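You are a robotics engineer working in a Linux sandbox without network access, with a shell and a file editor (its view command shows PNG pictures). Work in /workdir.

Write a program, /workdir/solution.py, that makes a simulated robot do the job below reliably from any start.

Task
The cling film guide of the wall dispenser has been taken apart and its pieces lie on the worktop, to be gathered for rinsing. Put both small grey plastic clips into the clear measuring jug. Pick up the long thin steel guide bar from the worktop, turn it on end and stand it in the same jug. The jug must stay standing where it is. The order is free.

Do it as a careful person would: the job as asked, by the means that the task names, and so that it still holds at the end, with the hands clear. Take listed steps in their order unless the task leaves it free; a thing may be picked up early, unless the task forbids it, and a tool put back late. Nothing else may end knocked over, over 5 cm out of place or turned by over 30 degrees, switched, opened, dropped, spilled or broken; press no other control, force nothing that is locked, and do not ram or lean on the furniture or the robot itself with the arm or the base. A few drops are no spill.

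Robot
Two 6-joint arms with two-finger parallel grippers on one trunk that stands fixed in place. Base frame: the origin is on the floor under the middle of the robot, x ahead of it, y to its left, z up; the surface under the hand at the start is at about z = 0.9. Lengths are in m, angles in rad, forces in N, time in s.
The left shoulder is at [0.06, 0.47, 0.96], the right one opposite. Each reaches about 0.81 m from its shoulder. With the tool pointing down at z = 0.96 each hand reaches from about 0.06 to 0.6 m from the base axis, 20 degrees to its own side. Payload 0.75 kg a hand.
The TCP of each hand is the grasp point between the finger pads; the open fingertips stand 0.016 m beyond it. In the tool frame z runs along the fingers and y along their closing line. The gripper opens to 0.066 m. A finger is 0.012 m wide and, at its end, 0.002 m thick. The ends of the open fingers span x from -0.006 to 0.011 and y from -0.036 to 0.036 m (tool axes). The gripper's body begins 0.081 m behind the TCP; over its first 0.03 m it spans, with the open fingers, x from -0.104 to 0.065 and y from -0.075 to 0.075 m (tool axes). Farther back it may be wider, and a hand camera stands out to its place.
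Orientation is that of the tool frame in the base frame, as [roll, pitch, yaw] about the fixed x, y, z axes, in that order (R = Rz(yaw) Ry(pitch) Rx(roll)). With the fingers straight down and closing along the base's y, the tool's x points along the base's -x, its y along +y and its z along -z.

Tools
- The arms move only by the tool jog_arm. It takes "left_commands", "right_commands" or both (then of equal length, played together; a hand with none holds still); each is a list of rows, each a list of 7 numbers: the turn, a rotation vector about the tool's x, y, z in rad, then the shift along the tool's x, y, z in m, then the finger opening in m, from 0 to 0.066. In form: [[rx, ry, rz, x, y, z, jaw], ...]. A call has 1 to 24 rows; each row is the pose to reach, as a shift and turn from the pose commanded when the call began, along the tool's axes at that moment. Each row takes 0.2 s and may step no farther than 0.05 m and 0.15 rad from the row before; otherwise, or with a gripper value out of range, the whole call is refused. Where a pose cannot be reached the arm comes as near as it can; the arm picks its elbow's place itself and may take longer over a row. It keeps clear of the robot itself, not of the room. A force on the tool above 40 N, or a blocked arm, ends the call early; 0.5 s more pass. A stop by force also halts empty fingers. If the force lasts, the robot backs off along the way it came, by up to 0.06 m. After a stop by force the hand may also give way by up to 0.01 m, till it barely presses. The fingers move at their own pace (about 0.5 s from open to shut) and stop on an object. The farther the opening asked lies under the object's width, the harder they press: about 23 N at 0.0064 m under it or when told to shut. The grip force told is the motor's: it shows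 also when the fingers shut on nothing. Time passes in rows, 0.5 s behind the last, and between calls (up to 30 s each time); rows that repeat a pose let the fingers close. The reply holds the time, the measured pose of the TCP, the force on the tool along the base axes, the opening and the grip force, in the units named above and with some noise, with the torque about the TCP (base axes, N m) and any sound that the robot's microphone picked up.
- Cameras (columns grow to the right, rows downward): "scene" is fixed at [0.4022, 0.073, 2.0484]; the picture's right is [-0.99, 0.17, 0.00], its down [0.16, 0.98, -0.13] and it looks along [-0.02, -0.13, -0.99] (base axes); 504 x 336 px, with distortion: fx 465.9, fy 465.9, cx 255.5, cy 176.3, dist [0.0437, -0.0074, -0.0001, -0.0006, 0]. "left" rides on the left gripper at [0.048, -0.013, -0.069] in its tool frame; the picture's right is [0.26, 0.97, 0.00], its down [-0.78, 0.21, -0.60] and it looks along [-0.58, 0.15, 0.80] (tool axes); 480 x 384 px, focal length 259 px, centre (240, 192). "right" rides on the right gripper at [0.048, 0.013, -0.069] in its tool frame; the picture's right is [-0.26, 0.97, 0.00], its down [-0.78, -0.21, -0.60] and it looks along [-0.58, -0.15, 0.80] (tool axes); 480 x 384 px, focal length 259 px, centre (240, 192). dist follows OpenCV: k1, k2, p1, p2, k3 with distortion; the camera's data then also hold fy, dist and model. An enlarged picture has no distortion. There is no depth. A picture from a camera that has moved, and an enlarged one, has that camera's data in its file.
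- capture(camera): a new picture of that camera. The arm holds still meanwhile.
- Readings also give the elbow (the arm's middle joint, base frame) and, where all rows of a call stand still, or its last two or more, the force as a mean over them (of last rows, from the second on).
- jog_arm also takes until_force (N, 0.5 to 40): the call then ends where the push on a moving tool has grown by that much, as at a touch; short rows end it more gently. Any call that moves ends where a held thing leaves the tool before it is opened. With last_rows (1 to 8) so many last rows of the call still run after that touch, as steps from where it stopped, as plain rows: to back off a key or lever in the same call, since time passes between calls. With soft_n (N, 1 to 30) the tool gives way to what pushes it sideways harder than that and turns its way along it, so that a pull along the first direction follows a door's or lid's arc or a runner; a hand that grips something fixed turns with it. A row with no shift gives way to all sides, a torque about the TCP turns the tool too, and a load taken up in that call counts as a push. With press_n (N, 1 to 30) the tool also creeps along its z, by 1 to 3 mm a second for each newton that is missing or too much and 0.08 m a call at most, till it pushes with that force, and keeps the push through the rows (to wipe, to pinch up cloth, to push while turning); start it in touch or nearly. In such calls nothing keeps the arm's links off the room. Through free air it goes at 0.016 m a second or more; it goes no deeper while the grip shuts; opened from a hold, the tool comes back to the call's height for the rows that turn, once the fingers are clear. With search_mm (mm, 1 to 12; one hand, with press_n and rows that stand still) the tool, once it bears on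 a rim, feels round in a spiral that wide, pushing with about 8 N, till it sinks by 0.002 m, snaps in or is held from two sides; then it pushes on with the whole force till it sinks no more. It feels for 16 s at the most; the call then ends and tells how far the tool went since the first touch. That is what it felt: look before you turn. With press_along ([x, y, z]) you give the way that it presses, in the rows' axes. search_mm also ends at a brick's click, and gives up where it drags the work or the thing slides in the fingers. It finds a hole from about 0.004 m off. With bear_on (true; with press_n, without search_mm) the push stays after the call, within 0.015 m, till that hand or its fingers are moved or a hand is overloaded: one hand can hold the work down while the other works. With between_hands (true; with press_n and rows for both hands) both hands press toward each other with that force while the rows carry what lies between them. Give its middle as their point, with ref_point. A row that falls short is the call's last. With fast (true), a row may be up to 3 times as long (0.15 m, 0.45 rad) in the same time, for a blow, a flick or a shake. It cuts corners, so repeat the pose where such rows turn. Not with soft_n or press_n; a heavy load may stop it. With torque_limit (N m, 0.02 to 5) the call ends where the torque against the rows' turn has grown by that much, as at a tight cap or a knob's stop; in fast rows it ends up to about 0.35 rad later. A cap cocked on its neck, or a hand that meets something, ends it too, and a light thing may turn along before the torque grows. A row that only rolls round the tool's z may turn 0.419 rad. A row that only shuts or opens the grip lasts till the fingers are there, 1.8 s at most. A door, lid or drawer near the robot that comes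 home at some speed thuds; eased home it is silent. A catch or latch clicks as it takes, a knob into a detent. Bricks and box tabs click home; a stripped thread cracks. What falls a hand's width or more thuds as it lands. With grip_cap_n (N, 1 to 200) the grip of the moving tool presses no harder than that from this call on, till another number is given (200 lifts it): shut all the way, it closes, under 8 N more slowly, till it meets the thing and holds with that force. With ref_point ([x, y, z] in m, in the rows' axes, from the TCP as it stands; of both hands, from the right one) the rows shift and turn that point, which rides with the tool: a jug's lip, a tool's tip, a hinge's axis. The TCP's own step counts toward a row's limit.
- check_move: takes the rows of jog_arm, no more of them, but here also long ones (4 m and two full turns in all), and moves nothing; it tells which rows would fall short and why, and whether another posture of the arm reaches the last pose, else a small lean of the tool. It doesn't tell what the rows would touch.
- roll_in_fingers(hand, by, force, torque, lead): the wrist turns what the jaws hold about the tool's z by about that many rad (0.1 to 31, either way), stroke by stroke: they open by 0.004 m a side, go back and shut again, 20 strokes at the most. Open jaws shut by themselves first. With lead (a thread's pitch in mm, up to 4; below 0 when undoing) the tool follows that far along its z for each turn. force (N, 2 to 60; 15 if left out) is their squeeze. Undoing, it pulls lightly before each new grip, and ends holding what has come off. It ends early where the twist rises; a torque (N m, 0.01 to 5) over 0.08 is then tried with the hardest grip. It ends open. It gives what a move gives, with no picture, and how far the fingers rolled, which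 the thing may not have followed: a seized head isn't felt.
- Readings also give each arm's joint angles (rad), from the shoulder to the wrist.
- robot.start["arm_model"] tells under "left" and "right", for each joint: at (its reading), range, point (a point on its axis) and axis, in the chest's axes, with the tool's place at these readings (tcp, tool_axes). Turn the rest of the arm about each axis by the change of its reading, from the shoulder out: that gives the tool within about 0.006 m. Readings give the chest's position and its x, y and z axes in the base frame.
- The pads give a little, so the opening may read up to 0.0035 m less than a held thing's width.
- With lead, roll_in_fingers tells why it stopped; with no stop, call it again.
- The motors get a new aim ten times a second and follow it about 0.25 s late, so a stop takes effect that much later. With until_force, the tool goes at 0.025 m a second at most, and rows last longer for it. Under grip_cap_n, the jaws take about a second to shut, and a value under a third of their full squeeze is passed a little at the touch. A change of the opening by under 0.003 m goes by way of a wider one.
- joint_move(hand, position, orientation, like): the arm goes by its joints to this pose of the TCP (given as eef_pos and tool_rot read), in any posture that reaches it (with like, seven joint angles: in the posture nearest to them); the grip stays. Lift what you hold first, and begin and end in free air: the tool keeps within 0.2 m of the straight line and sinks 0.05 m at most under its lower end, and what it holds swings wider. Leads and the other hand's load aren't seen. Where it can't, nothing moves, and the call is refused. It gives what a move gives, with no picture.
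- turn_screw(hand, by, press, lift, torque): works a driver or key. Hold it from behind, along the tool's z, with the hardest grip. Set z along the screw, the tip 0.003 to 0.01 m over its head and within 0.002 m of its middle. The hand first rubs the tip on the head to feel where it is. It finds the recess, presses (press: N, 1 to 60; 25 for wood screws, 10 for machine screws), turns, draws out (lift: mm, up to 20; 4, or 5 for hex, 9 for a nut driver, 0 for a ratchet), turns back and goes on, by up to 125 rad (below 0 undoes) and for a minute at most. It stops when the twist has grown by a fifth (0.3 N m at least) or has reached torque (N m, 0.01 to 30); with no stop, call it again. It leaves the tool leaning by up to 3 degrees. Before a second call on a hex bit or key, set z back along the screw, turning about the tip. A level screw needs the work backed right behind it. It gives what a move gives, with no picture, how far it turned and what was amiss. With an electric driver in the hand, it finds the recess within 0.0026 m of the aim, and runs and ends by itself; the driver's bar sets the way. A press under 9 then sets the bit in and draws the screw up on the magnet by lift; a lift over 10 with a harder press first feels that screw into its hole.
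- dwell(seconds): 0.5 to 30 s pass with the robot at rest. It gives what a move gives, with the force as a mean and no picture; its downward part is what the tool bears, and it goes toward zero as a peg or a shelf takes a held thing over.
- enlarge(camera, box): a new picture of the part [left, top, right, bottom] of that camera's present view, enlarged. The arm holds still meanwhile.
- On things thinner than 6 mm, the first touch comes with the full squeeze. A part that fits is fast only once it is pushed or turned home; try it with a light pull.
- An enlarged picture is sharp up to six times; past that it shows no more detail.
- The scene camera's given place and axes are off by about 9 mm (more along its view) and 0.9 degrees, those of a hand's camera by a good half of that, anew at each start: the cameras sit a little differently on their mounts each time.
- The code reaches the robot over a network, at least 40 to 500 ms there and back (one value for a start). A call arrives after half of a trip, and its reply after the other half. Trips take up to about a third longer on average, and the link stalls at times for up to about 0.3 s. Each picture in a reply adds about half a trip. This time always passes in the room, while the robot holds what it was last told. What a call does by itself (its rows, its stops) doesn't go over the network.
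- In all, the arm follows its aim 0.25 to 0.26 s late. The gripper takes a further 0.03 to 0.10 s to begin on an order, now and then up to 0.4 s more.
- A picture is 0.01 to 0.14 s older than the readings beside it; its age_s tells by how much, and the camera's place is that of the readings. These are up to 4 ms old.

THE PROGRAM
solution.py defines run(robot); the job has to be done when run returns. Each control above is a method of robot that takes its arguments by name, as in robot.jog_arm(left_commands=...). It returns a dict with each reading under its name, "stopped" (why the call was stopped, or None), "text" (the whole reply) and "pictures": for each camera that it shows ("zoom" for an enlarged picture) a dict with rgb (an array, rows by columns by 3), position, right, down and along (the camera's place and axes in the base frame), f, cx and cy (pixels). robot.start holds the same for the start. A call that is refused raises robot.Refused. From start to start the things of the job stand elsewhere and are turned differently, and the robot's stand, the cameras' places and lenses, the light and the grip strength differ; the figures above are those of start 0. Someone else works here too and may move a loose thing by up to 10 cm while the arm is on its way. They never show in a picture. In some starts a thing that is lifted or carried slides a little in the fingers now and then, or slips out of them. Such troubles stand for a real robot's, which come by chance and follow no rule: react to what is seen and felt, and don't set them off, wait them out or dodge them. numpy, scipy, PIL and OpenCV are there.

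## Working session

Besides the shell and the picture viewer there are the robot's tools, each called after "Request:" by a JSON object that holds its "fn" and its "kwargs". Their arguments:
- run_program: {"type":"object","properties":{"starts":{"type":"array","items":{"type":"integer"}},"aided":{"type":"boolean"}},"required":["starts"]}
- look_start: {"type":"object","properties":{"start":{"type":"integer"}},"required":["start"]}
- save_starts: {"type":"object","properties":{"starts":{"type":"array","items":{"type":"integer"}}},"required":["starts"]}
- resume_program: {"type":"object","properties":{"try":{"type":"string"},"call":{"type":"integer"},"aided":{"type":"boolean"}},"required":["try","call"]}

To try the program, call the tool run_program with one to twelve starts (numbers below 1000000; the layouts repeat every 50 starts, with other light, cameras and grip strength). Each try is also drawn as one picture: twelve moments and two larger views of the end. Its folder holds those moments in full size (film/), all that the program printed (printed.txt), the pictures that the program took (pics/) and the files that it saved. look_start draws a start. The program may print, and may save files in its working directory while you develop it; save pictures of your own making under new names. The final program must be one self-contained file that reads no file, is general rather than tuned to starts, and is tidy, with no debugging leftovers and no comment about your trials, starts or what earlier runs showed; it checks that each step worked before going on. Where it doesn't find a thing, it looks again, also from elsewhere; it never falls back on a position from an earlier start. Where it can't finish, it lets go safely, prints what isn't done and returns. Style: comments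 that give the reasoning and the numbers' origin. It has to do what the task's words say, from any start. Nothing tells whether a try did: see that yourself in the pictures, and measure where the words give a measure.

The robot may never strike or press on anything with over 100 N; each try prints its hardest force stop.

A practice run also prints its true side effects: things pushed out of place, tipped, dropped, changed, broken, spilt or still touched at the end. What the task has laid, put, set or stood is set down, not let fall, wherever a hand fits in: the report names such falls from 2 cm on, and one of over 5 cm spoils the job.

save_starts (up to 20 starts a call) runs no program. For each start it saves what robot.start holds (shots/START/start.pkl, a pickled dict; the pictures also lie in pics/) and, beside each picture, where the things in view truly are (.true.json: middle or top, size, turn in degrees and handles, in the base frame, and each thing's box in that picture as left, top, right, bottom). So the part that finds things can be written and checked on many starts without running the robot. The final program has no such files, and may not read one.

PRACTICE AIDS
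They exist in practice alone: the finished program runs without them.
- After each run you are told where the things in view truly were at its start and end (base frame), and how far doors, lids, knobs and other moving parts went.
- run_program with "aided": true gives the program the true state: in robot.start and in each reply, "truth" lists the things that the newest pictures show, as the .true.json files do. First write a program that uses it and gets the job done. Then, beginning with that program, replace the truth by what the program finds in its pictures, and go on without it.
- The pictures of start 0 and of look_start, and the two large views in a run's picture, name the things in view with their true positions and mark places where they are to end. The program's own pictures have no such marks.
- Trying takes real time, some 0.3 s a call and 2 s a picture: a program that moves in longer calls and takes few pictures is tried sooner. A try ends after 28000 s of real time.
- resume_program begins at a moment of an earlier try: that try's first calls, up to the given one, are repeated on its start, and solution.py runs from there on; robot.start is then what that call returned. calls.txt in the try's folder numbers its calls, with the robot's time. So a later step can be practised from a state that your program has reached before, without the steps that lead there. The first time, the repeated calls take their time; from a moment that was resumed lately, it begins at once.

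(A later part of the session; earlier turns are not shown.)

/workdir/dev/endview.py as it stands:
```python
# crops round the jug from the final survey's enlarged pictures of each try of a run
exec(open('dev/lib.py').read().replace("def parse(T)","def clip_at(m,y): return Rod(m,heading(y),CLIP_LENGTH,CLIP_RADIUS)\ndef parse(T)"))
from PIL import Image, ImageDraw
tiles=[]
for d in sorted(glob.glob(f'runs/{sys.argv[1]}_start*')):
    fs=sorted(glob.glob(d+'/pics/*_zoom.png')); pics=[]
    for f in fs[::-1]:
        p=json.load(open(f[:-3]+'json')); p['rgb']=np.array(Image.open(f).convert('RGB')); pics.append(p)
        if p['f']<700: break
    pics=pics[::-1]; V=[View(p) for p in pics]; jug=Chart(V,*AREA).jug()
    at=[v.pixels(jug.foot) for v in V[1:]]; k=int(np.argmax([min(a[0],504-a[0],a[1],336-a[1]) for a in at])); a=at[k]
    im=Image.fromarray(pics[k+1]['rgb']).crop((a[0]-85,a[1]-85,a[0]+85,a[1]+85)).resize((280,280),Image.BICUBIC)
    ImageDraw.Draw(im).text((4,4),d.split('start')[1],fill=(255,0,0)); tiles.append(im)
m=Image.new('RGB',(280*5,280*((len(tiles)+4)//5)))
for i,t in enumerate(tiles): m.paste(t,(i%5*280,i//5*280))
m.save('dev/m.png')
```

View /workdir/dev/m.png

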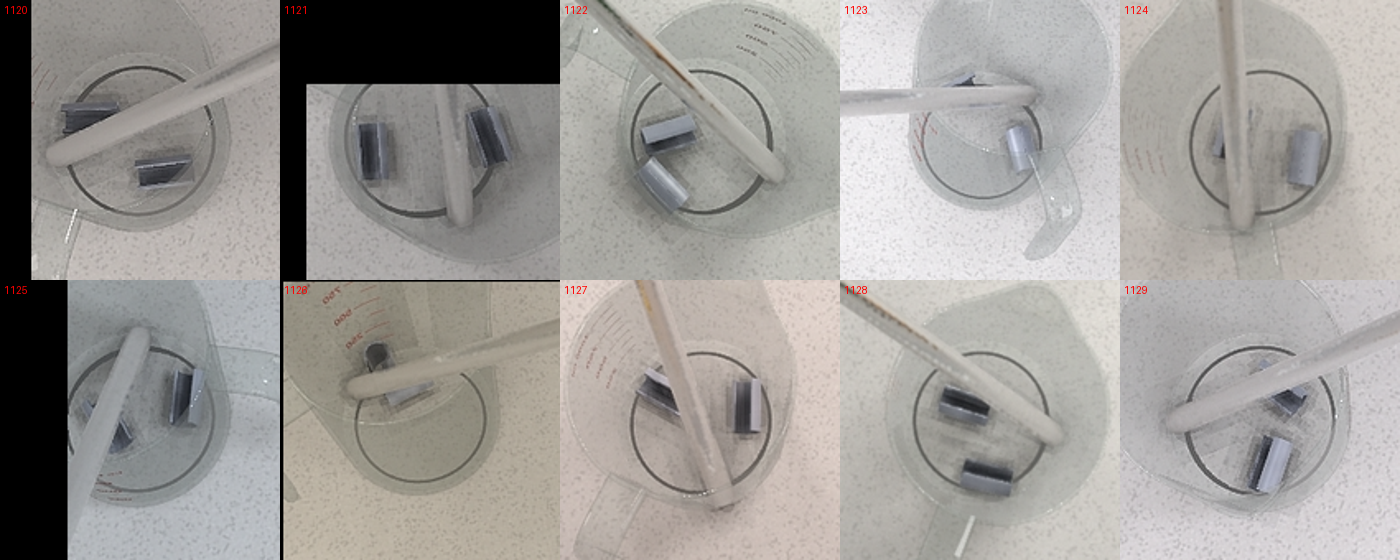

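Request:
{"fn": "run_program", "kwargs": {"starts": [1130,1131,1132,1133,1134,1135,1136,1137,1138,1139]}}

```text
start 1130: the program ran to its end; ended at 289 s after 182 calls; force stops 0; side effects: none; picture: runs/048_start1130/film.png
truly, at the start (base frame, m): film clip middle [0.267, 0.02, 0.907], turned -133.0 degrees; measuring jug middle [0.593, 0.038, 0.972], turned -96.0 degrees; film clip middle [0.292, -0.045, 0.907], turned -160.0 degrees; guide bar middle [0.373, -0.032, 0.907], turned 76.0 degrees; lid middle [0.59, 0.5, 0.959], turned -84.0 degrees; food box middle [0.59, 0.5, 0.93], turned -84.0 degrees; bread roll middle [0.59, 0.32, 0.923]; tomato middle [0.63, -0.51, 0.931], turned -90.0 degrees; side plate middle [0.62, -0.52, 0.91], turned -70.0 degrees; cherry tomato middle [0.594, -0.291, 0.922], turned -10.0 degrees; cherry tomato middle [0.61, -0.318, 0.922], turned -90.0 degrees; cereal bowl middle [0.61, -0.3, 0.934], turned -90.0 degrees; cherry tomato middle [0.626, -0.291, 0.922], turned -50.0 degrees; top left kitchen unit drawer middle [0.521, 0.495, 0.777], slid to 0.0 (shut 0.0, open 0.575)
truly, at the end (base frame, m): measuring jug middle [0.594, 0.038, 0.972], turned -96.0 degrees; film clip middle [0.564, 0.033, 0.912], turned -38.0 degrees; guide bar middle [0.543, 0.075, 1.059], turned 162.0 degrees; lid middle [0.59, 0.5, 0.959], turned -84.0 degrees; food box middle [0.59, 0.5, 0.93], turned -84.0 degrees; tomato middle [0.63, -0.51, 0.931], turned -90.0 degrees; bread roll middle [0.59, 0.32, 0.923]; side plate middle [0.62, -0.52, 0.91], turned -70.0 degrees; cherry tomato middle [0.594, -0.291, 0.922], turned -10.0 degrees; cherry tomato middle [0.61, -0.318, 0.922], turned -90.0 degrees; cereal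 bowl middle [0.61, -0.3, 0.934], turned -90.0 degrees; cherry tomato middle [0.626, -0.291, 0.922], turned -50.0 degrees; top left kitchen unit drawer middle [0.521, 0.495, 0.777], slid to 0.0 (shut 0.0, open 0.575)
truly, parts that move: top left kitchen unit drawer slides from 0 (shut) to 575 (open) mm: 0 at the start, 0 to 0 on the way, 0 at the end; film clip's sprung half turns from -6 (shut) to 28 (open) degrees: -6 at the start, -6 to -6 on the way, -6 at the end; film clip's sprung half turns from -6 (shut) to 28 (open) degrees: -6 at the start, -6 to -6 on the way, -6 at the end; top right kitchen unit drawer slides from 0 (shut) to 575 (open) mm: 0 at the start, 0 to 0 on the way, 0 at the end; second right kitchen unit drawer slides from 0 (shut) to 575 (open) mm: 0 at the start, 0 to 0 on the way, 0 at the end; film clip's sprung half turns from -6 (shut) to 28 (open) degrees: -6 at the start, -6 to -6 on the way, -6 at the end; film clip's sprung half turns from -6 (shut) to 28 (open) degrees: -6 at the start, -6 to -6 on the way, -6 at the end; film clip's sprung half turns from -6 (shut) to 28 (open) degrees: -6 at the start, -6 to -6 on the way, -6 at the end
setback: the left hand does not find the thing where it lay
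done: both clips and the bar are in the jug

start 1131: the program ran to its end; ended at 222 s after 168 calls; force stops 0; side effects: none; picture: runs/048_start1131/film.png
truly, at the start (base frame, m): film clip middle [0.276, 0.017, 0.907], turned -99.0 degrees; measuring jug middle [0.581, 0.057, 0.972], turned 73.0 degrees; film clip middle [0.338, -0.041, 0.907], turned -52.0 degrees; guide bar middle [0.404, -0.01, 0.907], turned -97.0 degrees; lid middle [0.59, 0.5, 0.959], turned -84.0 degrees; food box middle [0.59, 0.5, 0.93], turned -84.0 degrees; bread roll middle [0.59, 0.32, 0.923]; tomato middle [0.63, -0.51, 0.931], turned -90.0 degrees; side plate middle [0.62, -0.52, 0.91], turned -70.0 degrees; cherry tomato middle [0.594, -0.291, 0.922], turned -10.0 degrees; cherry tomato middle [0.61, -0.318, 0.922], turned -90.0 degrees; cereal bowl middle [0.61, -0.3, 0.934], turned -90.0 degrees; cherry tomato middle [0.626, -0.291, 0.922], turned -50.0 degrees
truly, at the end (base frame, m): film clip middle [0.602, 0.023, 0.912], turned 9.0 degrees; measuring jug middle [0.581, 0.057, 0.972], turned 73.0 degrees; film clip middle [0.566, 0.036, 0.915], turned 164.0 degrees; guide bar middle [0.524, 0.064, 1.059], turned -12.0 degrees; lid middle [0.59, 0.5, 0.959], turned -84.0 degrees; food box middle [0.59, 0.5, 0.93], turned -84.0 degrees; tomato middle [0.63, -0.51, 0.931], turned -90.0 degrees; bread roll middle [0.59, 0.32, 0.923]; side plate middle [0.62, -0.52, 0.91], turned -70.0 degrees; cherry tomato middle [0.594, -0.291, 0.922], turned -10.0 degrees; cherry tomato middle [0.61, -0.318, 0.922], turned -90.0 degrees; cereal bowl middle [0.61, -0.3, 0.934], turned -90.0 degrees; cherry tomato middle [0.626, -0.291, 0.922], turned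 -50.0 degrees
truly, parts that move: film clip's sprung half turns from -6 (shut) to 28 (open) degrees: -6 at the start, -6 to -6 on the way, -6 at the end; film clip's sprung half turns from -6 (shut) to 28 (open) degrees: -6 at the start, -6 to -6 on the way, -6 at the end; film clip's sprung half turns from -6 (shut) to 28 (open) degrees: -6 at the start, -6 to -6 on the way, -6 at the end; film clip's sprung half turns from -6 (shut) to 28 (open) degrees: -6 at the start, -6 to -6 on the way, -6 at the end; film clip's sprung half turns from -6 (shut) to 28 (open) degrees: -6 at the start, -6 to -6 on the way, -6 at the end; film clip's sprung half turns from -6 (shut) to 28 (open) degrees: -6.1 at the start, -6.1 to -6.1 on the way, -6.1 at the end; film clip's sprung half turns from -6 (shut) to 28 (open) degrees: -6.1 at the start, -6.1 to -6.1 on the way, -6.1 at the end; film clip's sprung half turns from -6 (shut) to 28 (open) degrees: -6.1 at the start, -6.1 to -6.1 on the way, -6.1 at the end
setback: the left hand does not find the thing where it lay
done: both clips and the bar are in the jug

start 1132: the program ran to its end; ended at 247 s after 161 calls; force stops 0; side effects: none; picture: runs/048_start1132/film.png
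truly, at the start (base frame, m): film clip middle [0.265, 0.088, 0.907], turned -101.0 degrees; measuring jug middle [0.498, 0.088, 0.972], turned -74.0 degrees; film clip middle [0.346, -0.267, 0.907], turned -155.0 degrees; guide bar middle [0.365, -0.024, 0.907], turned 96.0 degrees; film clip's sprung half middle [0.342, -0.259, 0.908], turned to -6.0 degrees (shut -6.0, open 28.0); lid middle [0.59, 0.45, 0.959], turned -84.0 degrees; food box middle [0.59, 0.45, 0.93], turned -84.0 degrees; cherry tomato middle [0.594, -0.341, 0.922], turned -10.0 degrees; cherry tomato middle [0.61, -0.368, 0.922], turned -90.0 degrees; cereal bowl middle [0.61, -0.35, 0.934], turned -90.0 degrees; tomato middle [0.63, -0.56, 0.931], turned -90.0 degrees; side plate middle [0.62, -0.57, 0.91], turned -70.0 degrees; cherry tomato middle [0.626, -0.341, 0.922], turned -50.0 degrees; bread roll middle [0.59, 0.27, 0.923]
truly, at the end (base frame, m): film clip middle [0.491, 0.131, 0.91], turned -159.0 degrees; measuring jug middle [0.497, 0.087, 0.972], turned -74.0 degrees; guide bar middle [0.448, 0.066, 1.058], turned 38.0 degrees; cherry tomato middle [0.594, -0.341, 0.922], turned -10.0 degrees; cherry tomato middle [0.61, -0.368, 0.922], turned -90.0 degrees; cereal bowl middle [0.61, -0.35, 0.934], turned -90.0 degrees; tomato middle [0.63, -0.56, 0.931], turned -90.0 degrees; bread roll middle [0.59, 0.27, 0.923]; side plate middle [0.62, -0.57, 0.91], turned -70.0 degrees; cherry tomato middle [0.626, -0.341, 0.922], turned -50.0 degrees
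truly, parts that move: film clip's sprung half turns from -6 (shut) to 28 (open) degrees: -6 at the start, -6 to -6 on the way, -6 at the end; film clip's sprung half turns from -6 (shut) to 28 (open) degrees: -6 at the start, -6 to -6 on the way, -6 at the end; film clip's sprung half turns from -6 (shut) to 28 (open) degrees: -6 at the start, -6 to -6 on the way, -6 at the end; film clip's sprung half turns from -6 (shut) to 28 (open) degrees: -6 at the start, -6 to -6 on the way, -6 at the end; film clip's sprung half turns from -6 (shut) to 28 (open) degrees: -6 at the start, -6 to -6 on the way, -6 at the end; film clip's sprung half turns from -6 (shut) to 28 (open) degrees: -6.1 at the start, -6.1 to -6.1 on the way, -6.1 at the end; film clip's sprung half turns from -6 (shut) to 28 (open) degrees: -6.1 at the start, -6.1 to -6.1 on the way, -6.1 at the end; film clip's sprung half turns from -6 (shut) to 28 (open) degrees: -6.1 at the start, -6.1 to -6.1 on the way, -6.1 at the end
setback: the left hand does not find the thing where it lay
done: both clips and the bar are in the jug

start 1133: the program ran to its end; ended at 217 s after 189 calls; force stops 0; side effects: none; picture: runs/048_start1133/film.png
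truly, at the start (base frame, m): film clip middle [0.291, 0.015, 0.907], turned -70.0 degrees; measuring jug middle [0.517, 0.039, 0.972], turned -124.0 degrees; film clip middle [0.265, -0.158, 0.907], turned -70.0 degrees; guide bar middle [0.384, -0.065, 0.907], turned -92.0 degrees; lid middle [0.59, 0.45, 0.959], turned -84.0 degrees; food box middle [0.59, 0.45, 0.93], turned -84.0 degrees; cherry tomato middle [0.594, -0.341, 0.922], turned -10.0 degrees; film clip's sprung half middle [0.256, -0.161, 0.908], turned to -6.0 degrees (shut -6.0, open 28.0); cereal bowl middle [0.61, -0.35, 0.934], turned -90.0 degrees; cherry tomato middle [0.61, -0.368, 0.922], turned -90.0 degrees; tomato middle [0.63, -0.56, 0.931], turned -90.0 degrees; side plate middle [0.62, -0.57, 0.91], turned -70.0 degrees; cherry tomato middle [0.626, -0.341, 0.922], turned -50.0 degrees; bread roll middle [0.59, 0.27, 0.923]
truly, at the end (base frame, m): film clip middle [0.517, 0.079, 0.911], turned -70.0 degrees; measuring jug middle [0.517, 0.039, 0.972], turned -124.0 degrees; guide bar middle [0.477, 0.02, 1.058], turned -148.0 degrees; cherry tomato middle [0.594, -0.341, 0.922], turned -10.0 degrees; cherry tomato middle [0.61, -0.368, 0.922], turned -90.0 degrees; cereal bowl middle [0.61, -0.35, 0.934], turned -90.0 degrees; tomato middle [0.63, -0.56, 0.931], turned -90.0 degrees; side plate middle [0.62, -0.57, 0.91], turned -70.0 degrees; bread roll middle [0.59, 0.27, 0.923]; cherry tomato middle [0.626, -0.341, 0.922], turned -50.0 degrees
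truly, parts that move: film clip's sprung half turns from -6 (shut) to 28 (open) degrees: -6 at the start, -6 to -6 on the way, -6 at the end; film clip's sprung half turns from -6 (shut) to 28 (open) degrees: -6 at the start, -6 to -6 on the way, -6 at the end; film clip's sprung half turns from -6 (shut) to 28 (open) degrees: -6 at the start, -6 to -6 on the way, -6 at the end; film clip's sprung half turns from -6 (shut) to 28 (open) degrees: -6.1 at the start, -6.1 to -6.1 on the way, -6.1 at the end; film clip's sprung half turns from -6 (shut) to 28 (open) degrees: -6.1 at the start, -6.1 to -6.1 on the way, -6.1 at the end; film clip's sprung half turns from -6 (shut) to 28 (open) degrees: -6.1 at the start, -6.1 to -6.1 on the way, -6.1 at the end; film clip's sprung half turns from -6 (shut) to 28 (open) degrees: -6.1 at the start, -6.1 to -6.1 on the way, -6.1 at the end; film clip's sprung half turns from -6 (shut) to 28 (open) degrees: -6.1 at the start, -6.1 to -6.1 on the way, -6.1 at the end
done: both clips and the bar are in the jug

start 1134: the program ran to its end; ended at 172 s after 153 calls; force stops 0; side effects: none; picture: runs/048_start1134/film.png
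truly, at the start (base frame, m): film clip middle [0.309, -0.033, 0.907], turned -165.0 degrees; measuring jug middle [0.55, -0.067, 0.972], turned -65.0 degrees; film clip middle [0.262, -0.089, 0.907], turned 70.0 degrees; guide bar middle [0.358, 0.06, 0.907], turned 91.0 degrees; lid middle [0.59, 0.45, 0.959], turned -84.0 degrees; food box middle [0.59, 0.45, 0.93], turned -84.0 degrees; cherry tomato middle [0.594, -0.341, 0.922], turned -10.0 degrees; cherry tomato middle [0.61, -0.368, 0.922], turned -90.0 degrees; cereal bowl middle [0.61, -0.35, 0.934], turned -90.0 degrees; tomato middle [0.63, -0.56, 0.931], turned -90.0 degrees; side plate middle [0.62, -0.57, 0.91], turned -70.0 degrees; bread roll middle [0.59, 0.27, 0.923]; cherry tomato middle [0.626, -0.341, 0.922], turned -50.0 degrees; top left kitchen unit drawer middle [0.521, 0.445, 0.777], slid to 0.0 (shut 0.0, open 0.575)
truly, at the end (base frame, m): measuring jug middle [0.55, -0.067, 0.972], turned -65.0 degrees; guide bar middle [0.513, -0.102, 1.059], turned 60.0 degrees; lid middle [0.59, 0.45, 0.959], turned -84.0 degrees; food box middle [0.59, 0.45, 0.93], turned -84.0 degrees; cherry tomato middle [0.594, -0.341, 0.922], turned -10.0 degrees; cherry tomato middle [0.61, -0.368, 0.922], turned -90.0 degrees; cereal bowl middle [0.61, -0.35, 0.934], turned -90.0 degrees; tomato middle [0.63, -0.56, 0.931], turned -90.0 degrees; bread roll middle [0.59, 0.27, 0.923]; side plate middle [0.62, -0.57, 0.91], turned -70.0 degrees; cherry tomato middle [0.626, -0.341, 0.922], turned -50.0 degrees; top left kitchen unit drawer middle [0.521, 0.445, 0.777], slid to 0.0 (shut 0.0, open 0.575)
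truly, parts that move: top left kitchen unit drawer slides from 0 (shut) to 575 (open) mm: 0 at the start, 0 to 0 on the way, 0 at the end; film clip's sprung half turns from -6 (shut) to 28 (open) degrees: -6 at the start, -6 to -6 on the way, -6 at the end; film clip's sprung half turns from -6 (shut) to 28 (open) degrees: -6 at the start, -6 to -6 on the way, -6 at the end; top right kitchen unit drawer slides from 0 (shut) to 575 (open) mm: 0 at the start, 0 to 0 on the way, 0 at the end; second right kitchen unit drawer slides from 0 (shut) to 575 (open) mm: 0 at the start, 0 to 0 on the way, 0 at the end; film clip's sprung half turns from -6 (shut) to 28 (open) degrees: -6.1 at the start, -6.1 to -6.1 on the way, -6.1 at the end; film clip's sprung half turns from -6 (shut) to 28 (open) degrees: -6.1 at the start, -6.1 to -6.1 on the way, -6.1 at the end; film clip's sprung half turns from -6 (shut) to 28 (open) degrees: -6.1 at the start, -6.1 to -6.1 on the way, -6.1 at the end
done: both clips and the bar are in the jug

start 1135: the program ran to its end; ended at 184 s after 145 calls; force stops 0; side effects: none; picture: runs/048_start1135/film.png
truly, at the start (base frame, m): film clip middle [0.414, 0.067, 0.907], turned -12.0 degrees; measuring jug middle [0.457, -0.044, 0.972], turned 83.0 degrees; film clip middle [0.282, -0.048, 0.907], turned -144.0 degrees; guide bar middle [0.36, 0.06, 0.907], turned -90.0 degrees; lid middle [0.59, 0.55, 0.959], turned -84.0 degrees; food box middle [0.59, 0.55, 0.93], turned -84.0 degrees; bread roll middle [0.59, 0.37, 0.923]; tomato middle [0.63, -0.46, 0.931], turned -90.0 degrees; side plate middle [0.62, -0.47, 0.91], turned -70.0 degrees; cherry tomato middle [0.61, -0.268, 0.922], turned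 -90.0 degrees; cherry tomato middle [0.594, -0.241, 0.922], turned -10.0 degrees; cereal bowl middle [0.61, -0.25, 0.934], turned -90.0 degrees
truly, at the end (base frame, m): film clip middle [0.426, -0.034, 0.911], turned 37.0 degrees; measuring jug middle [0.457, -0.044, 0.972], turned 83.0 degrees; film clip middle [0.457, -0.087, 0.91], turned -40.0 degrees; guide bar middle [0.413, -0.021, 1.059], turned -35.0 degrees; lid middle [0.59, 0.55, 0.959], turned -84.0 degrees; food box middle [0.59, 0.55, 0.93], turned -84.0 degrees; bread roll middle [0.59, 0.37, 0.923]; tomato middle [0.63, -0.46, 0.931], turned -90.0 degrees; side plate middle [0.62, -0.47, 0.91], turned -70.0 degrees; cherry tomato middle [0.61, -0.268, 0.922], turned -90.0 degrees; cherry tomato middle [0.594, -0.241, 0.922], turned -10.0 degrees; cereal bowl middle [0.61, -0.25, 0.934], turned -90.0 degrees
truly, parts that move: film clip's sprung half turns from -6 (shut) to 28 (open) degrees: -6 at the start, -6 to -6 on the way, -6 at the end; film clip's sprung half turns from -6 (shut) to 28 (open) degrees: -6 at the start, -6 to -6 on the way, -6 at the end; film clip's sprung half turns from -6 (shut) to 28 (open) degrees: -6.1 at the start, -6.1 to -6.1 on the way, -6.1 at the end; film clip's sprung half turns from -6 (shut) to 28 (open) degrees: -6.1 at the start, -6.1 to -6.1 on the way, -6.1 at the end; film clip's sprung half turns from -6 (shut) to 28 (open) degrees: -6.1 at the start, -6.1 to -6.1 on the way, -6.1 at the end; film clip's sprung half turns from -6 (shut) to 28 (open) degrees: -6.1 at the start, -6.1 to -6.1 on the way, -6.1 at the end; film clip's sprung half turns from -6 (shut) to 28 (open) degrees: -6.1 at the start, -6.1 to -6.1 on the way, -6.1 at the end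; film clip's sprung half turns from -6 (shut) to 28 (open) degrees: -6.1 at the start, -6.1 to -6.1 on the way, -6.1 at the end
done: both clips and the bar are in the jug

start 1136: the program ran to its end; ended at 220 s after 160 calls; force stops 0; side effects: none; picture: runs/048_start1136/film.png
truly, at the start (base frame, m): film clip middle [0.304, 0.122, 0.907], turned -22.0 degrees; measuring jug middle [0.591, -0.183, 0.972], turned -100.0 degrees; film clip middle [0.374, -0.131, 0.907], turned -52.0 degrees; guide bar middle [0.363, -0.029, 0.907], turned -173.0 degrees; lid middle [0.59, 0.4, 0.959], turned -84.0 degrees; food box middle [0.59, 0.4, 0.93], turned -84.0 degrees; cherry tomato middle [0.594, -0.391, 0.922], turned -10.0 degrees; cereal bowl middle [0.61, -0.4, 0.934], turned -90.0 degrees; cherry tomato middle [0.61, -0.418, 0.922], turned -90.0 degrees; cherry tomato middle [0.626, -0.391, 0.922], turned -50.0 degrees; film clip's sprung half middle [0.366, -0.137, 0.908], turned to -6.0 degrees (shut -6.0, open 28.0); tomato middle [0.63, -0.61, 0.931], turned -90.0 degrees; side plate middle [0.62, -0.62, 0.91], turned -70.0 degrees; film clip's sprung half middle [0.301, 0.113, 0.908], turned to -6.0 degrees (shut -6.0, open 28.0); sponge middle [0.62, 0.66, 0.916]; bread roll middle [0.59, 0.22, 0.923]
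truly, at the end (base frame, m): film clip middle [0.566, -0.161, 0.915], turned 129.0 degrees; measuring jug middle [0.591, -0.183, 0.972], turned -100.0 degrees; film clip middle [0.622, -0.163, 0.908], turned -129.0 degrees; guide bar middle [0.551, -0.206, 1.059], turned -134.0 degrees; lid middle [0.59, 0.4, 0.959], turned -84.0 degrees; food box middle [0.59, 0.4, 0.93], turned -84.0 degrees; cherry tomato middle [0.594, -0.391, 0.922], turned -10.0 degrees; cereal bowl middle [0.61, -0.4, 0.934], turned -90.0 degrees; cherry tomato middle [0.61, -0.418, 0.922], turned -90.0 degrees; cherry tomato middle [0.626, -0.391, 0.922], turned -50.0 degrees; tomato middle [0.63, -0.61, 0.931], turned -90.0 degrees; side plate middle [0.62, -0.62, 0.91], turned -70.0 degrees; sponge middle [0.62, 0.66, 0.916]; bread roll middle [0.59, 0.22, 0.923]
truly, parts that move: film clip's sprung half turns from -6 (shut) to 28 (open) degrees: -6 at the start, -6 to -6 on the way, -6 at the end; film clip's sprung half turns from -6 (shut) to 28 (open) degrees: -6 at the start, -6 to -6 on the way, -6 at the end; film clip's sprung half turns from -6 (shut) to 28 (open) degrees: -6.1 at the start, -6.1 to -6.1 on the way, -6.1 at the end; film clip's sprung half turns from -6 (shut) to 28 (open) degrees: -6.1 at the start, -6.1 to -6.1 on the way, -6.1 at the end; film clip's sprung half turns from -6 (shut) to 28 (open) degrees: -6.1 at the start, -6.1 to -6.1 on the way, -6.1 at the end; film clip's sprung half turns from -6 (shut) to 28 (open) degrees: -6.1 at the start, -6.1 to -6.1 on the way, -6.1 at the end; film clip's sprung half turns from -6 (shut) to 28 (open) degrees: -6.1 at the start, -6.1 to -6 on the way, -6 at the end; dispenser lid turns from 0 (shut) to 102 (open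) degrees: 101.7 at the start, 101.7 to 101.7 on the way, 101.7 at the end
setback: the hand and the scene camera disagree about a clip's place
done: both clips and the bar are in the jug

start 1137: the program ran to its end; ended at 239 s after 158 calls; force stops 0; side effects: none; picture: runs/048_start1137/film.png
truly, at the start (base frame, m): film clip middle [0.336, 0.038, 0.907], turned 44.0 degrees; measuring jug middle [0.464, -0.088, 0.972], turned 96.0 degrees; film clip middle [0.27, -0.122, 0.907], turned -156.0 degrees; guide bar middle [0.374, -0.06, 0.907], turned -90.0 degrees; lid middle [0.59, 0.45, 0.959], turned -84.0 degrees; food box middle [0.59, 0.45, 0.93], turned -84.0 degrees; cherry tomato middle [0.594, -0.341, 0.922], turned -10.0 degrees; cherry tomato middle [0.61, -0.368, 0.922], turned -90.0 degrees; cereal bowl middle [0.61, -0.35, 0.934], turned -90.0 degrees; tomato middle [0.63, -0.56, 0.931], turned -90.0 degrees; side plate middle [0.62, -0.57, 0.91], turned -70.0 degrees; bread roll middle [0.59, 0.27, 0.923]; cherry tomato middle [0.626, -0.341, 0.922], turned -50.0 degrees; film clip's sprung half middle [0.267, -0.113, 0.908], turned to -6.0 degrees (shut -6.0, open 28.0); top left kitchen unit drawer middle [0.521, 0.445, 0.777], slid to 0.0 (shut 0.0, open 0.575)
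truly, at the end (base frame, m): measuring jug middle [0.464, -0.089, 0.972], turned 96.0 degrees; film clip middle [0.479, -0.123, 0.915], turned 138.0 degrees; guide bar middle [0.425, -0.064, 1.059], turned -39.0 degrees; lid middle [0.59, 0.45, 0.959], turned -84.0 degrees; food box middle [0.59, 0.45, 0.93], turned -84.0 degrees; cherry tomato middle [0.594, -0.341, 0.922], turned -10.0 degrees; cherry tomato middle [0.61, -0.368, 0.922], turned -90.0 degrees; cereal bowl middle [0.61, -0.35, 0.934], turned -90.0 degrees; tomato middle [0.63, -0.56, 0.931], turned -90.0 degrees; side plate middle [0.62, -0.57, 0.91], turned -70.0 degrees; cherry tomato middle [0.626, -0.341, 0.922], turned -50.0 degrees; bread roll middle [0.59, 0.27, 0.923]; top left kitchen unit drawer middle [0.521, 0.445, 0.777], slid to 0.0 (shut 0.0, open 0.575)
truly, parts that move: film clip's sprung half turns from -6 (shut) to 28 (open) degrees: -6 at the start, -6 to -6 on the way, -6 at the end; top left kitchen unit drawer slides from 0 (shut) to 575 (open) mm: 0 at the start, 0 to 0 on the way, 0 at the end; film clip's sprung half turns from -6 (shut) to 28 (open) degrees: -6 at the start, -6 to -6 on the way, -6 at the end; film clip's sprung half turns from -6 (shut) to 28 (open) degrees: -6 at the start, -6 to -6 on the way, -6 at the end; top right kitchen unit drawer slides from 0 (shut) to 575 (open) mm: 0 at the start, 0 to 0 on the way, 0 at the end; second right kitchen unit drawer slides from 0 (shut) to 575 (open) mm: 0 at the start, 0 to 0 on the way, 0 at the end; film clip's sprung half turns from -6 (shut) to 28 (open) degrees: -6.1 at the start, -6.1 to -6.1 on the way, -6.1 at the end; film clip's sprung half turns from -6 (shut) to 28 (open) degrees: -6.1 at the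 start, -6.1 to -6.1 on the way, -6.1 at the end
done: both clips and the bar are in the jug

start 1138: the program ran to its end; ended at 185 s after 150 calls; force stops 0; side effects: none; picture: runs/048_start1138/film.png
truly, at the start (base frame, m): film clip middle [0.404, -0.027, 0.907], turned -18.0 degrees; measuring jug middle [0.535, -0.118, 0.972], turned 59.0 degrees; film clip middle [0.286, -0.233, 0.907], turned -76.0 degrees; guide bar middle [0.36, -0.09, 0.907], turned -90.0 degrees; film clip's sprung half middle [0.277, -0.235, 0.908], turned to -6.0 degrees (shut -6.0, open 28.0); lid middle [0.59, 0.4, 0.959], turned -84.0 degrees; food box middle [0.59, 0.4, 0.93], turned -84.0 degrees; cherry tomato middle [0.594, -0.391, 0.922], turned -10.0 degrees; cereal bowl middle [0.61, -0.4, 0.934], turned -90.0 degrees; cherry tomato middle [0.61, -0.418, 0.922], turned -90.0 degrees; cherry tomato middle [0.626, -0.391, 0.922], turned -50.0 degrees; tomato middle [0.63, -0.61, 0.931], turned -90.0 degrees; side plate middle [0.62, -0.62, 0.91], turned -70.0 degrees; sponge middle [0.62, 0.66, 0.916]; top left kitchen unit drawer middle [0.521, 0.395, 0.777], slid to 0.0 (shut 0.0, open 0.575); bread roll middle [0.59, 0.22, 0.923]
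truly, at the end (base frame, m): measuring jug middle [0.534, -0.119, 0.972], turned 59.0 degrees; guide bar middle [0.472, -0.148, 1.058], turned -164.0 degrees; lid middle [0.59, 0.4, 0.959], turned -84.0 degrees; food box middle [0.59, 0.4, 0.93], turned -84.0 degrees; cherry tomato middle [0.594, -0.391, 0.922], turned -10.0 degrees; cereal bowl middle [0.61, -0.4, 0.934], turned -90.0 degrees; cherry tomato middle [0.61, -0.418, 0.922], turned -90.0 degrees; cherry tomato middle [0.626, -0.391, 0.922], turned -50.0 degrees; tomato middle [0.63, -0.61, 0.931], turned -90.0 degrees; side plate middle [0.62, -0.62, 0.91], turned -70.0 degrees; sponge middle [0.62, 0.66, 0.916]; top left kitchen unit drawer middle [0.521, 0.395, 0.777], slid to 0.0 (shut 0.0, open 0.575)
truly, parts that move: film clip's sprung half turns from -6 (shut) to 28 (open) degrees: -6 at the start, -6 to -6 on the way, -6 at the end; top left kitchen unit drawer slides from 0 (shut) to 575 (open) mm: 0 at the start, 0 to 0 on the way, 0 at the end; film clip's sprung half turns from -6 (shut) to 28 (open) degrees: -6 at the start, -6.1 to -6 on the way, -6.1 at the end; film clip's sprung half turns from -6 (shut) to 28 (open) degrees: -6 at the start, -6.1 to -6 on the way, -6.1 at the end; top right kitchen unit drawer slides from 0 (shut) to 575 (open) mm: 0 at the start, 0 to 0 on the way, 0 at the end; second right kitchen unit drawer slides from 0 (shut) to 575 (open) mm: 0 at the start, 0 to 0 on the way, 0 at the end; film clip's sprung half turns from -6 (shut) to 28 (open) degrees: -6.1 at the start, -6.1 to -6.1 on the way, -6.1 at the end; film clip's sprung half turns from -6 (shut) to 28 (open) degrees: -6.1 at the start, -6.1 to -6.1 on the way, -6.1 at the end
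done: both clips and the bar are in the jug

start 1139: the program ran to its end; ended at 228 s after 191 calls; force stops 0; side effects: none; picture: runs/048_start1139/film.png
truly, at the start (base frame, m): film clip middle [0.451, 0.153, 0.907], turned 34.0 degrees; measuring jug middle [0.687, -0.15, 0.972], turned 38.0 degrees; film clip middle [0.519, -0.052, 0.907], turned -110.0 degrees; guide bar middle [0.448, -0.131, 0.907], turned 87.0 degrees; film clip's sprung half middle [0.457, 0.145, 0.908], turned to -6.0 degrees (shut -6.0, open 28.0)
truly, at the end (base frame, m): film clip middle [0.697, -0.187, 0.912], turned 21.0 degrees; measuring jug middle [0.685, -0.15, 0.972], turned 38.0 degrees; film clip middle [0.647, -0.155, 0.91], turned 29.0 degrees; guide bar middle [0.617, -0.165, 1.058], turned 4.0 degrees
truly, parts that move: film clip's sprung half turns from -6 (shut) to 28 (open) degrees: -6 at the start, -6 to -6 on the way, -6 at the end; film clip's sprung half turns from -6 (shut) to 28 (open) degrees: -6 at the start, -6 to -6 on the way, -6 at the end; film clip's sprung half turns from -6 (shut) to 28 (open) degrees: -6 at the start, -6 to -6 on the way, -6 at the end; top right kitchen unit drawer slides from 0 (shut) to 575 (open) mm: 0 at the start, 0 to 0 on the way, 0 at the end; second right kitchen unit drawer slides from 0 (shut) to 575 (open) mm: 0 at the start, 0 to 0 on the way, 0 at the end; film clip's sprung half turns from -6 (shut) to 28 (open) degrees: -6.1 at the start, -6.1 to -6.1 on the way, -6.1 at the end; film clip's sprung half turns from -6 (shut) to 28 (open) degrees: -6.1 at the start, -6.1 to -6.1 on the way, -6.1 at the end; film clip's sprung half turns from -6 (shut) to 28 (open) degrees: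 -6.1 at the start, -6.1 to -6.1 on the way, -6.1 at the end
done: both clips and the bar are in the jug
```

```bash
cd /workdir && cmp solution.py dev/final_v6.py && cmp solution.py runs/048_start1139/solution.py && echo same && python dev/endview.py 048 && cat runs/04[4-8]_*/printed.txt | sort | uniq -c | sort -rn; echo; grep -l setback runs/04[4-8]_*/printed.txt | wc -l; grep -l setback runs/048_*/printed.txt | wc -l; grep -il "thud" runs/04[4-8]_*/calls.txt | wc -l
```

```text
same
     50 done: both clips and the bar are in the jug
     11 setback: the left hand does not find the thing where it lay
     11 setback: the hand and the scene camera disagree about a clip's place
      6 setback: the right hand does not find the thing where it lay
      1 setback: the thing under the right hand has been turned
      1 setback: the thing lies just out of the right arm's reach
      1 setback: the right hand closed on nothing

25
4
0
```

View /workdir/dev/m.png

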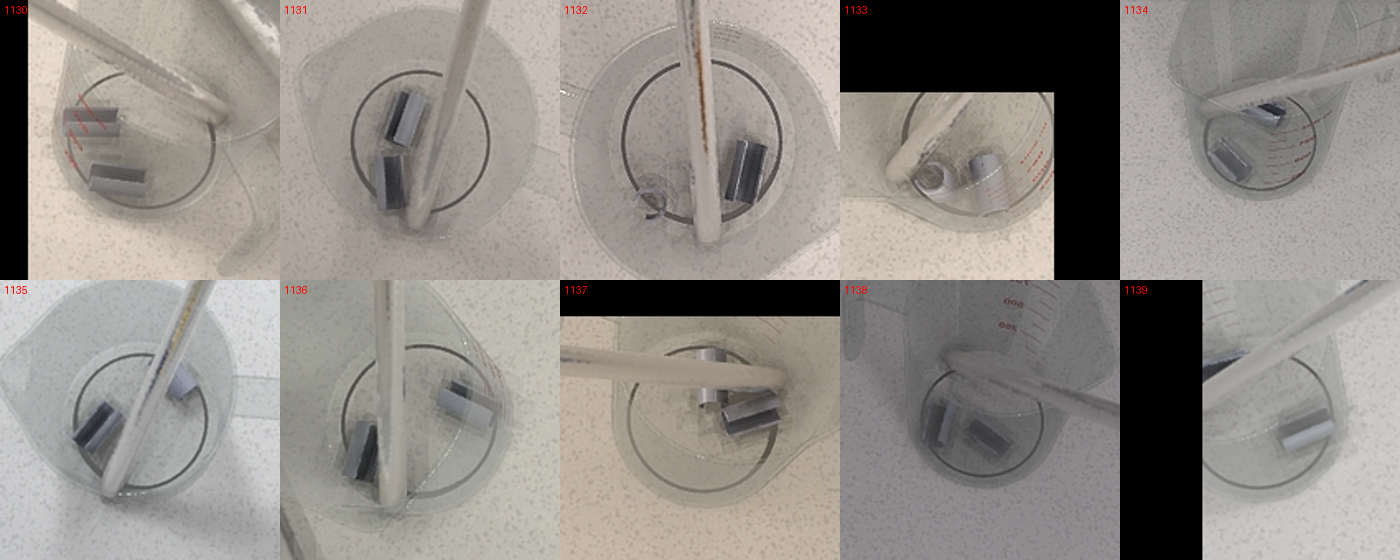

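```bash
cd /workdir && for n in $(ls runs | cut -d_ -f1 | sort -u); do echo "$n: $(ls -d runs/${n}_* | wc -l) [$(ls -d runs/${n}_* | sed 's/.*_start//' | tr '\n' ' ' | cut -c1-60)] truth=$(grep -c '"truth"\|'"'truth'" $(ls -d runs/${n}_* | head -1)/solution.py) notdone=$(grep -il 'not done' runs/${n}_*/printed.txt | sed 's/.*_start//;s/\/.*//' | tr '\n' ' ')"; done; python -m py_compile solution.py && echo compiles; grep -n "open(\|pickle\|truth\|\.save(" solution.py
```

```text
003: 1 [0 ] truth=2 notdone=
004: 1 [0 ] truth=1 notdone=
005: 1 [0 ] truth=2 notdone=
006: 1 [0 ] truth=2 notdone=
007: 8 [1 10 2 3 4 6 7 9 ] truth=5 notdone=
008: 1 [2 ] truth=5 notdone=
009: 1 [2 ] truth=5 notdone=
010: 6 [1 2 3 6 7 9 ] truth=5 notdone=
011: 2 [1 4 ] truth=3 notdone=4 
012: 6 [0 1 2 3 4 6 ] truth=3 notdone=0 1 2 
013: 6 [0 1 2 5 7 8 ] truth=3 notdone=
014: 8 [10 11 12 13 14 15 16 9 ] truth=3 notdone=10 13 
015: 10 [10 15 17 18 19 20 21 22 23 24 ] truth=3 notdone=21 24 
016: 10 [24 25 26 27 28 29 30 31 32 33 ] truth=3 notdone=29 
017: 6 [34 35 36 37 38 39 ] truth=4 notdone=39 
018: 4 [39 50 57 89 ] truth=3 notdone=
019: 5 [52 54 57 65 71 ] truth=3 notdone=
020: 10 [139 53 60 62 66 72 73 79 85 86 ] truth=3 notdone=
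021: 10 [110 136 139 189 51 55 58 64 68 79 ] truth=3 notdone=189 
022: 6 [110 124 189 239 52 77 ] truth=3 notdone=
023: 1 [103 ] truth=3 notdone=103 
024: 10 [40 41 42 43 44 45 46 47 48 49 ] truth=0 notdone=
025: 1 [46 ] truth=3 notdone=
026: 5 [105 108 117 46 96 ] truth=3 notdone=
027: 6 [253 272 286 289 294 297 ] truth=3 notdone=
028: 10 [1000 1001 1002 1003 1004 1005 1006 1007 1008 1009 ] truth=0 notdone=
029: 10 [1010 1011 1012 1013 1014 1015 1016 1017 1018 1019 ] truth=0 notdone=1012 1015 
030: 10 [1020 1021 1022 1023 1024 1025 1026 1027 1028 1029 ] truth=0 notdone=
031: 10 [1030 1031 1032 1033 1034 1035 1036 1037 1038 1039 ] truth=0 notdone=
032: 10 [1040 1041 1042 1043 1044 1045 1046 1047 1048 1049 ] truth=0 notdone=1043 
033: 3 [1023 1037 1043 ] truth=3 notdone=
034: 2 [1024 1043 ] truth=3 notdone=
035: 1 [1024 ] truth=3 notdone=1024 
036: 2 [1024 1026 ] truth=3 notdone=
037: 10 [1050 1051 1052 1053 1054 1055 1056 1057 1058 1059 ] truth=0 notdone=
038: 10 [1060 1061 1062 1063 1064 1065 1066 1067 1068 1069 ] truth=0 notdone=
039: 2 [1014 1066 ] truth=0 notdone=
040: 1 [1066 ] truth=0 notdone=
041: 1 [1066 ] truth=0 notdone=
042: 10 [1070 1071 1072 1073 1074 1075 1076 1077 1078 1079 ] truth=0 notdone=
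043: 10 [1080 1081 1082 1083 1084 1085 1086 1087 1088 1089 ] truth=0 notdone=1084 
044: 10 [1090 1091 1092 1093 1094 1095 1096 1097 1098 1099 ] truth=0 notdone=
045: 10 [1100 1101 1102 1103 1104 1105 1106 1107 1108 1109 ] truth=0 notdone=
046: 10 [1110 1111 1112 1113 1114 1115 1116 1117 1118 1119 ] truth=0 notdone=
047: 10 [1120 1121 1122 1123 1124 1125 1126 1127 1128 1129 ] truth=0 notdone=
048: 10 [1130 1131 1132 1133 1134 1135 1136 1137 1138 1139 ] truth=0 notdone=
compiles
```

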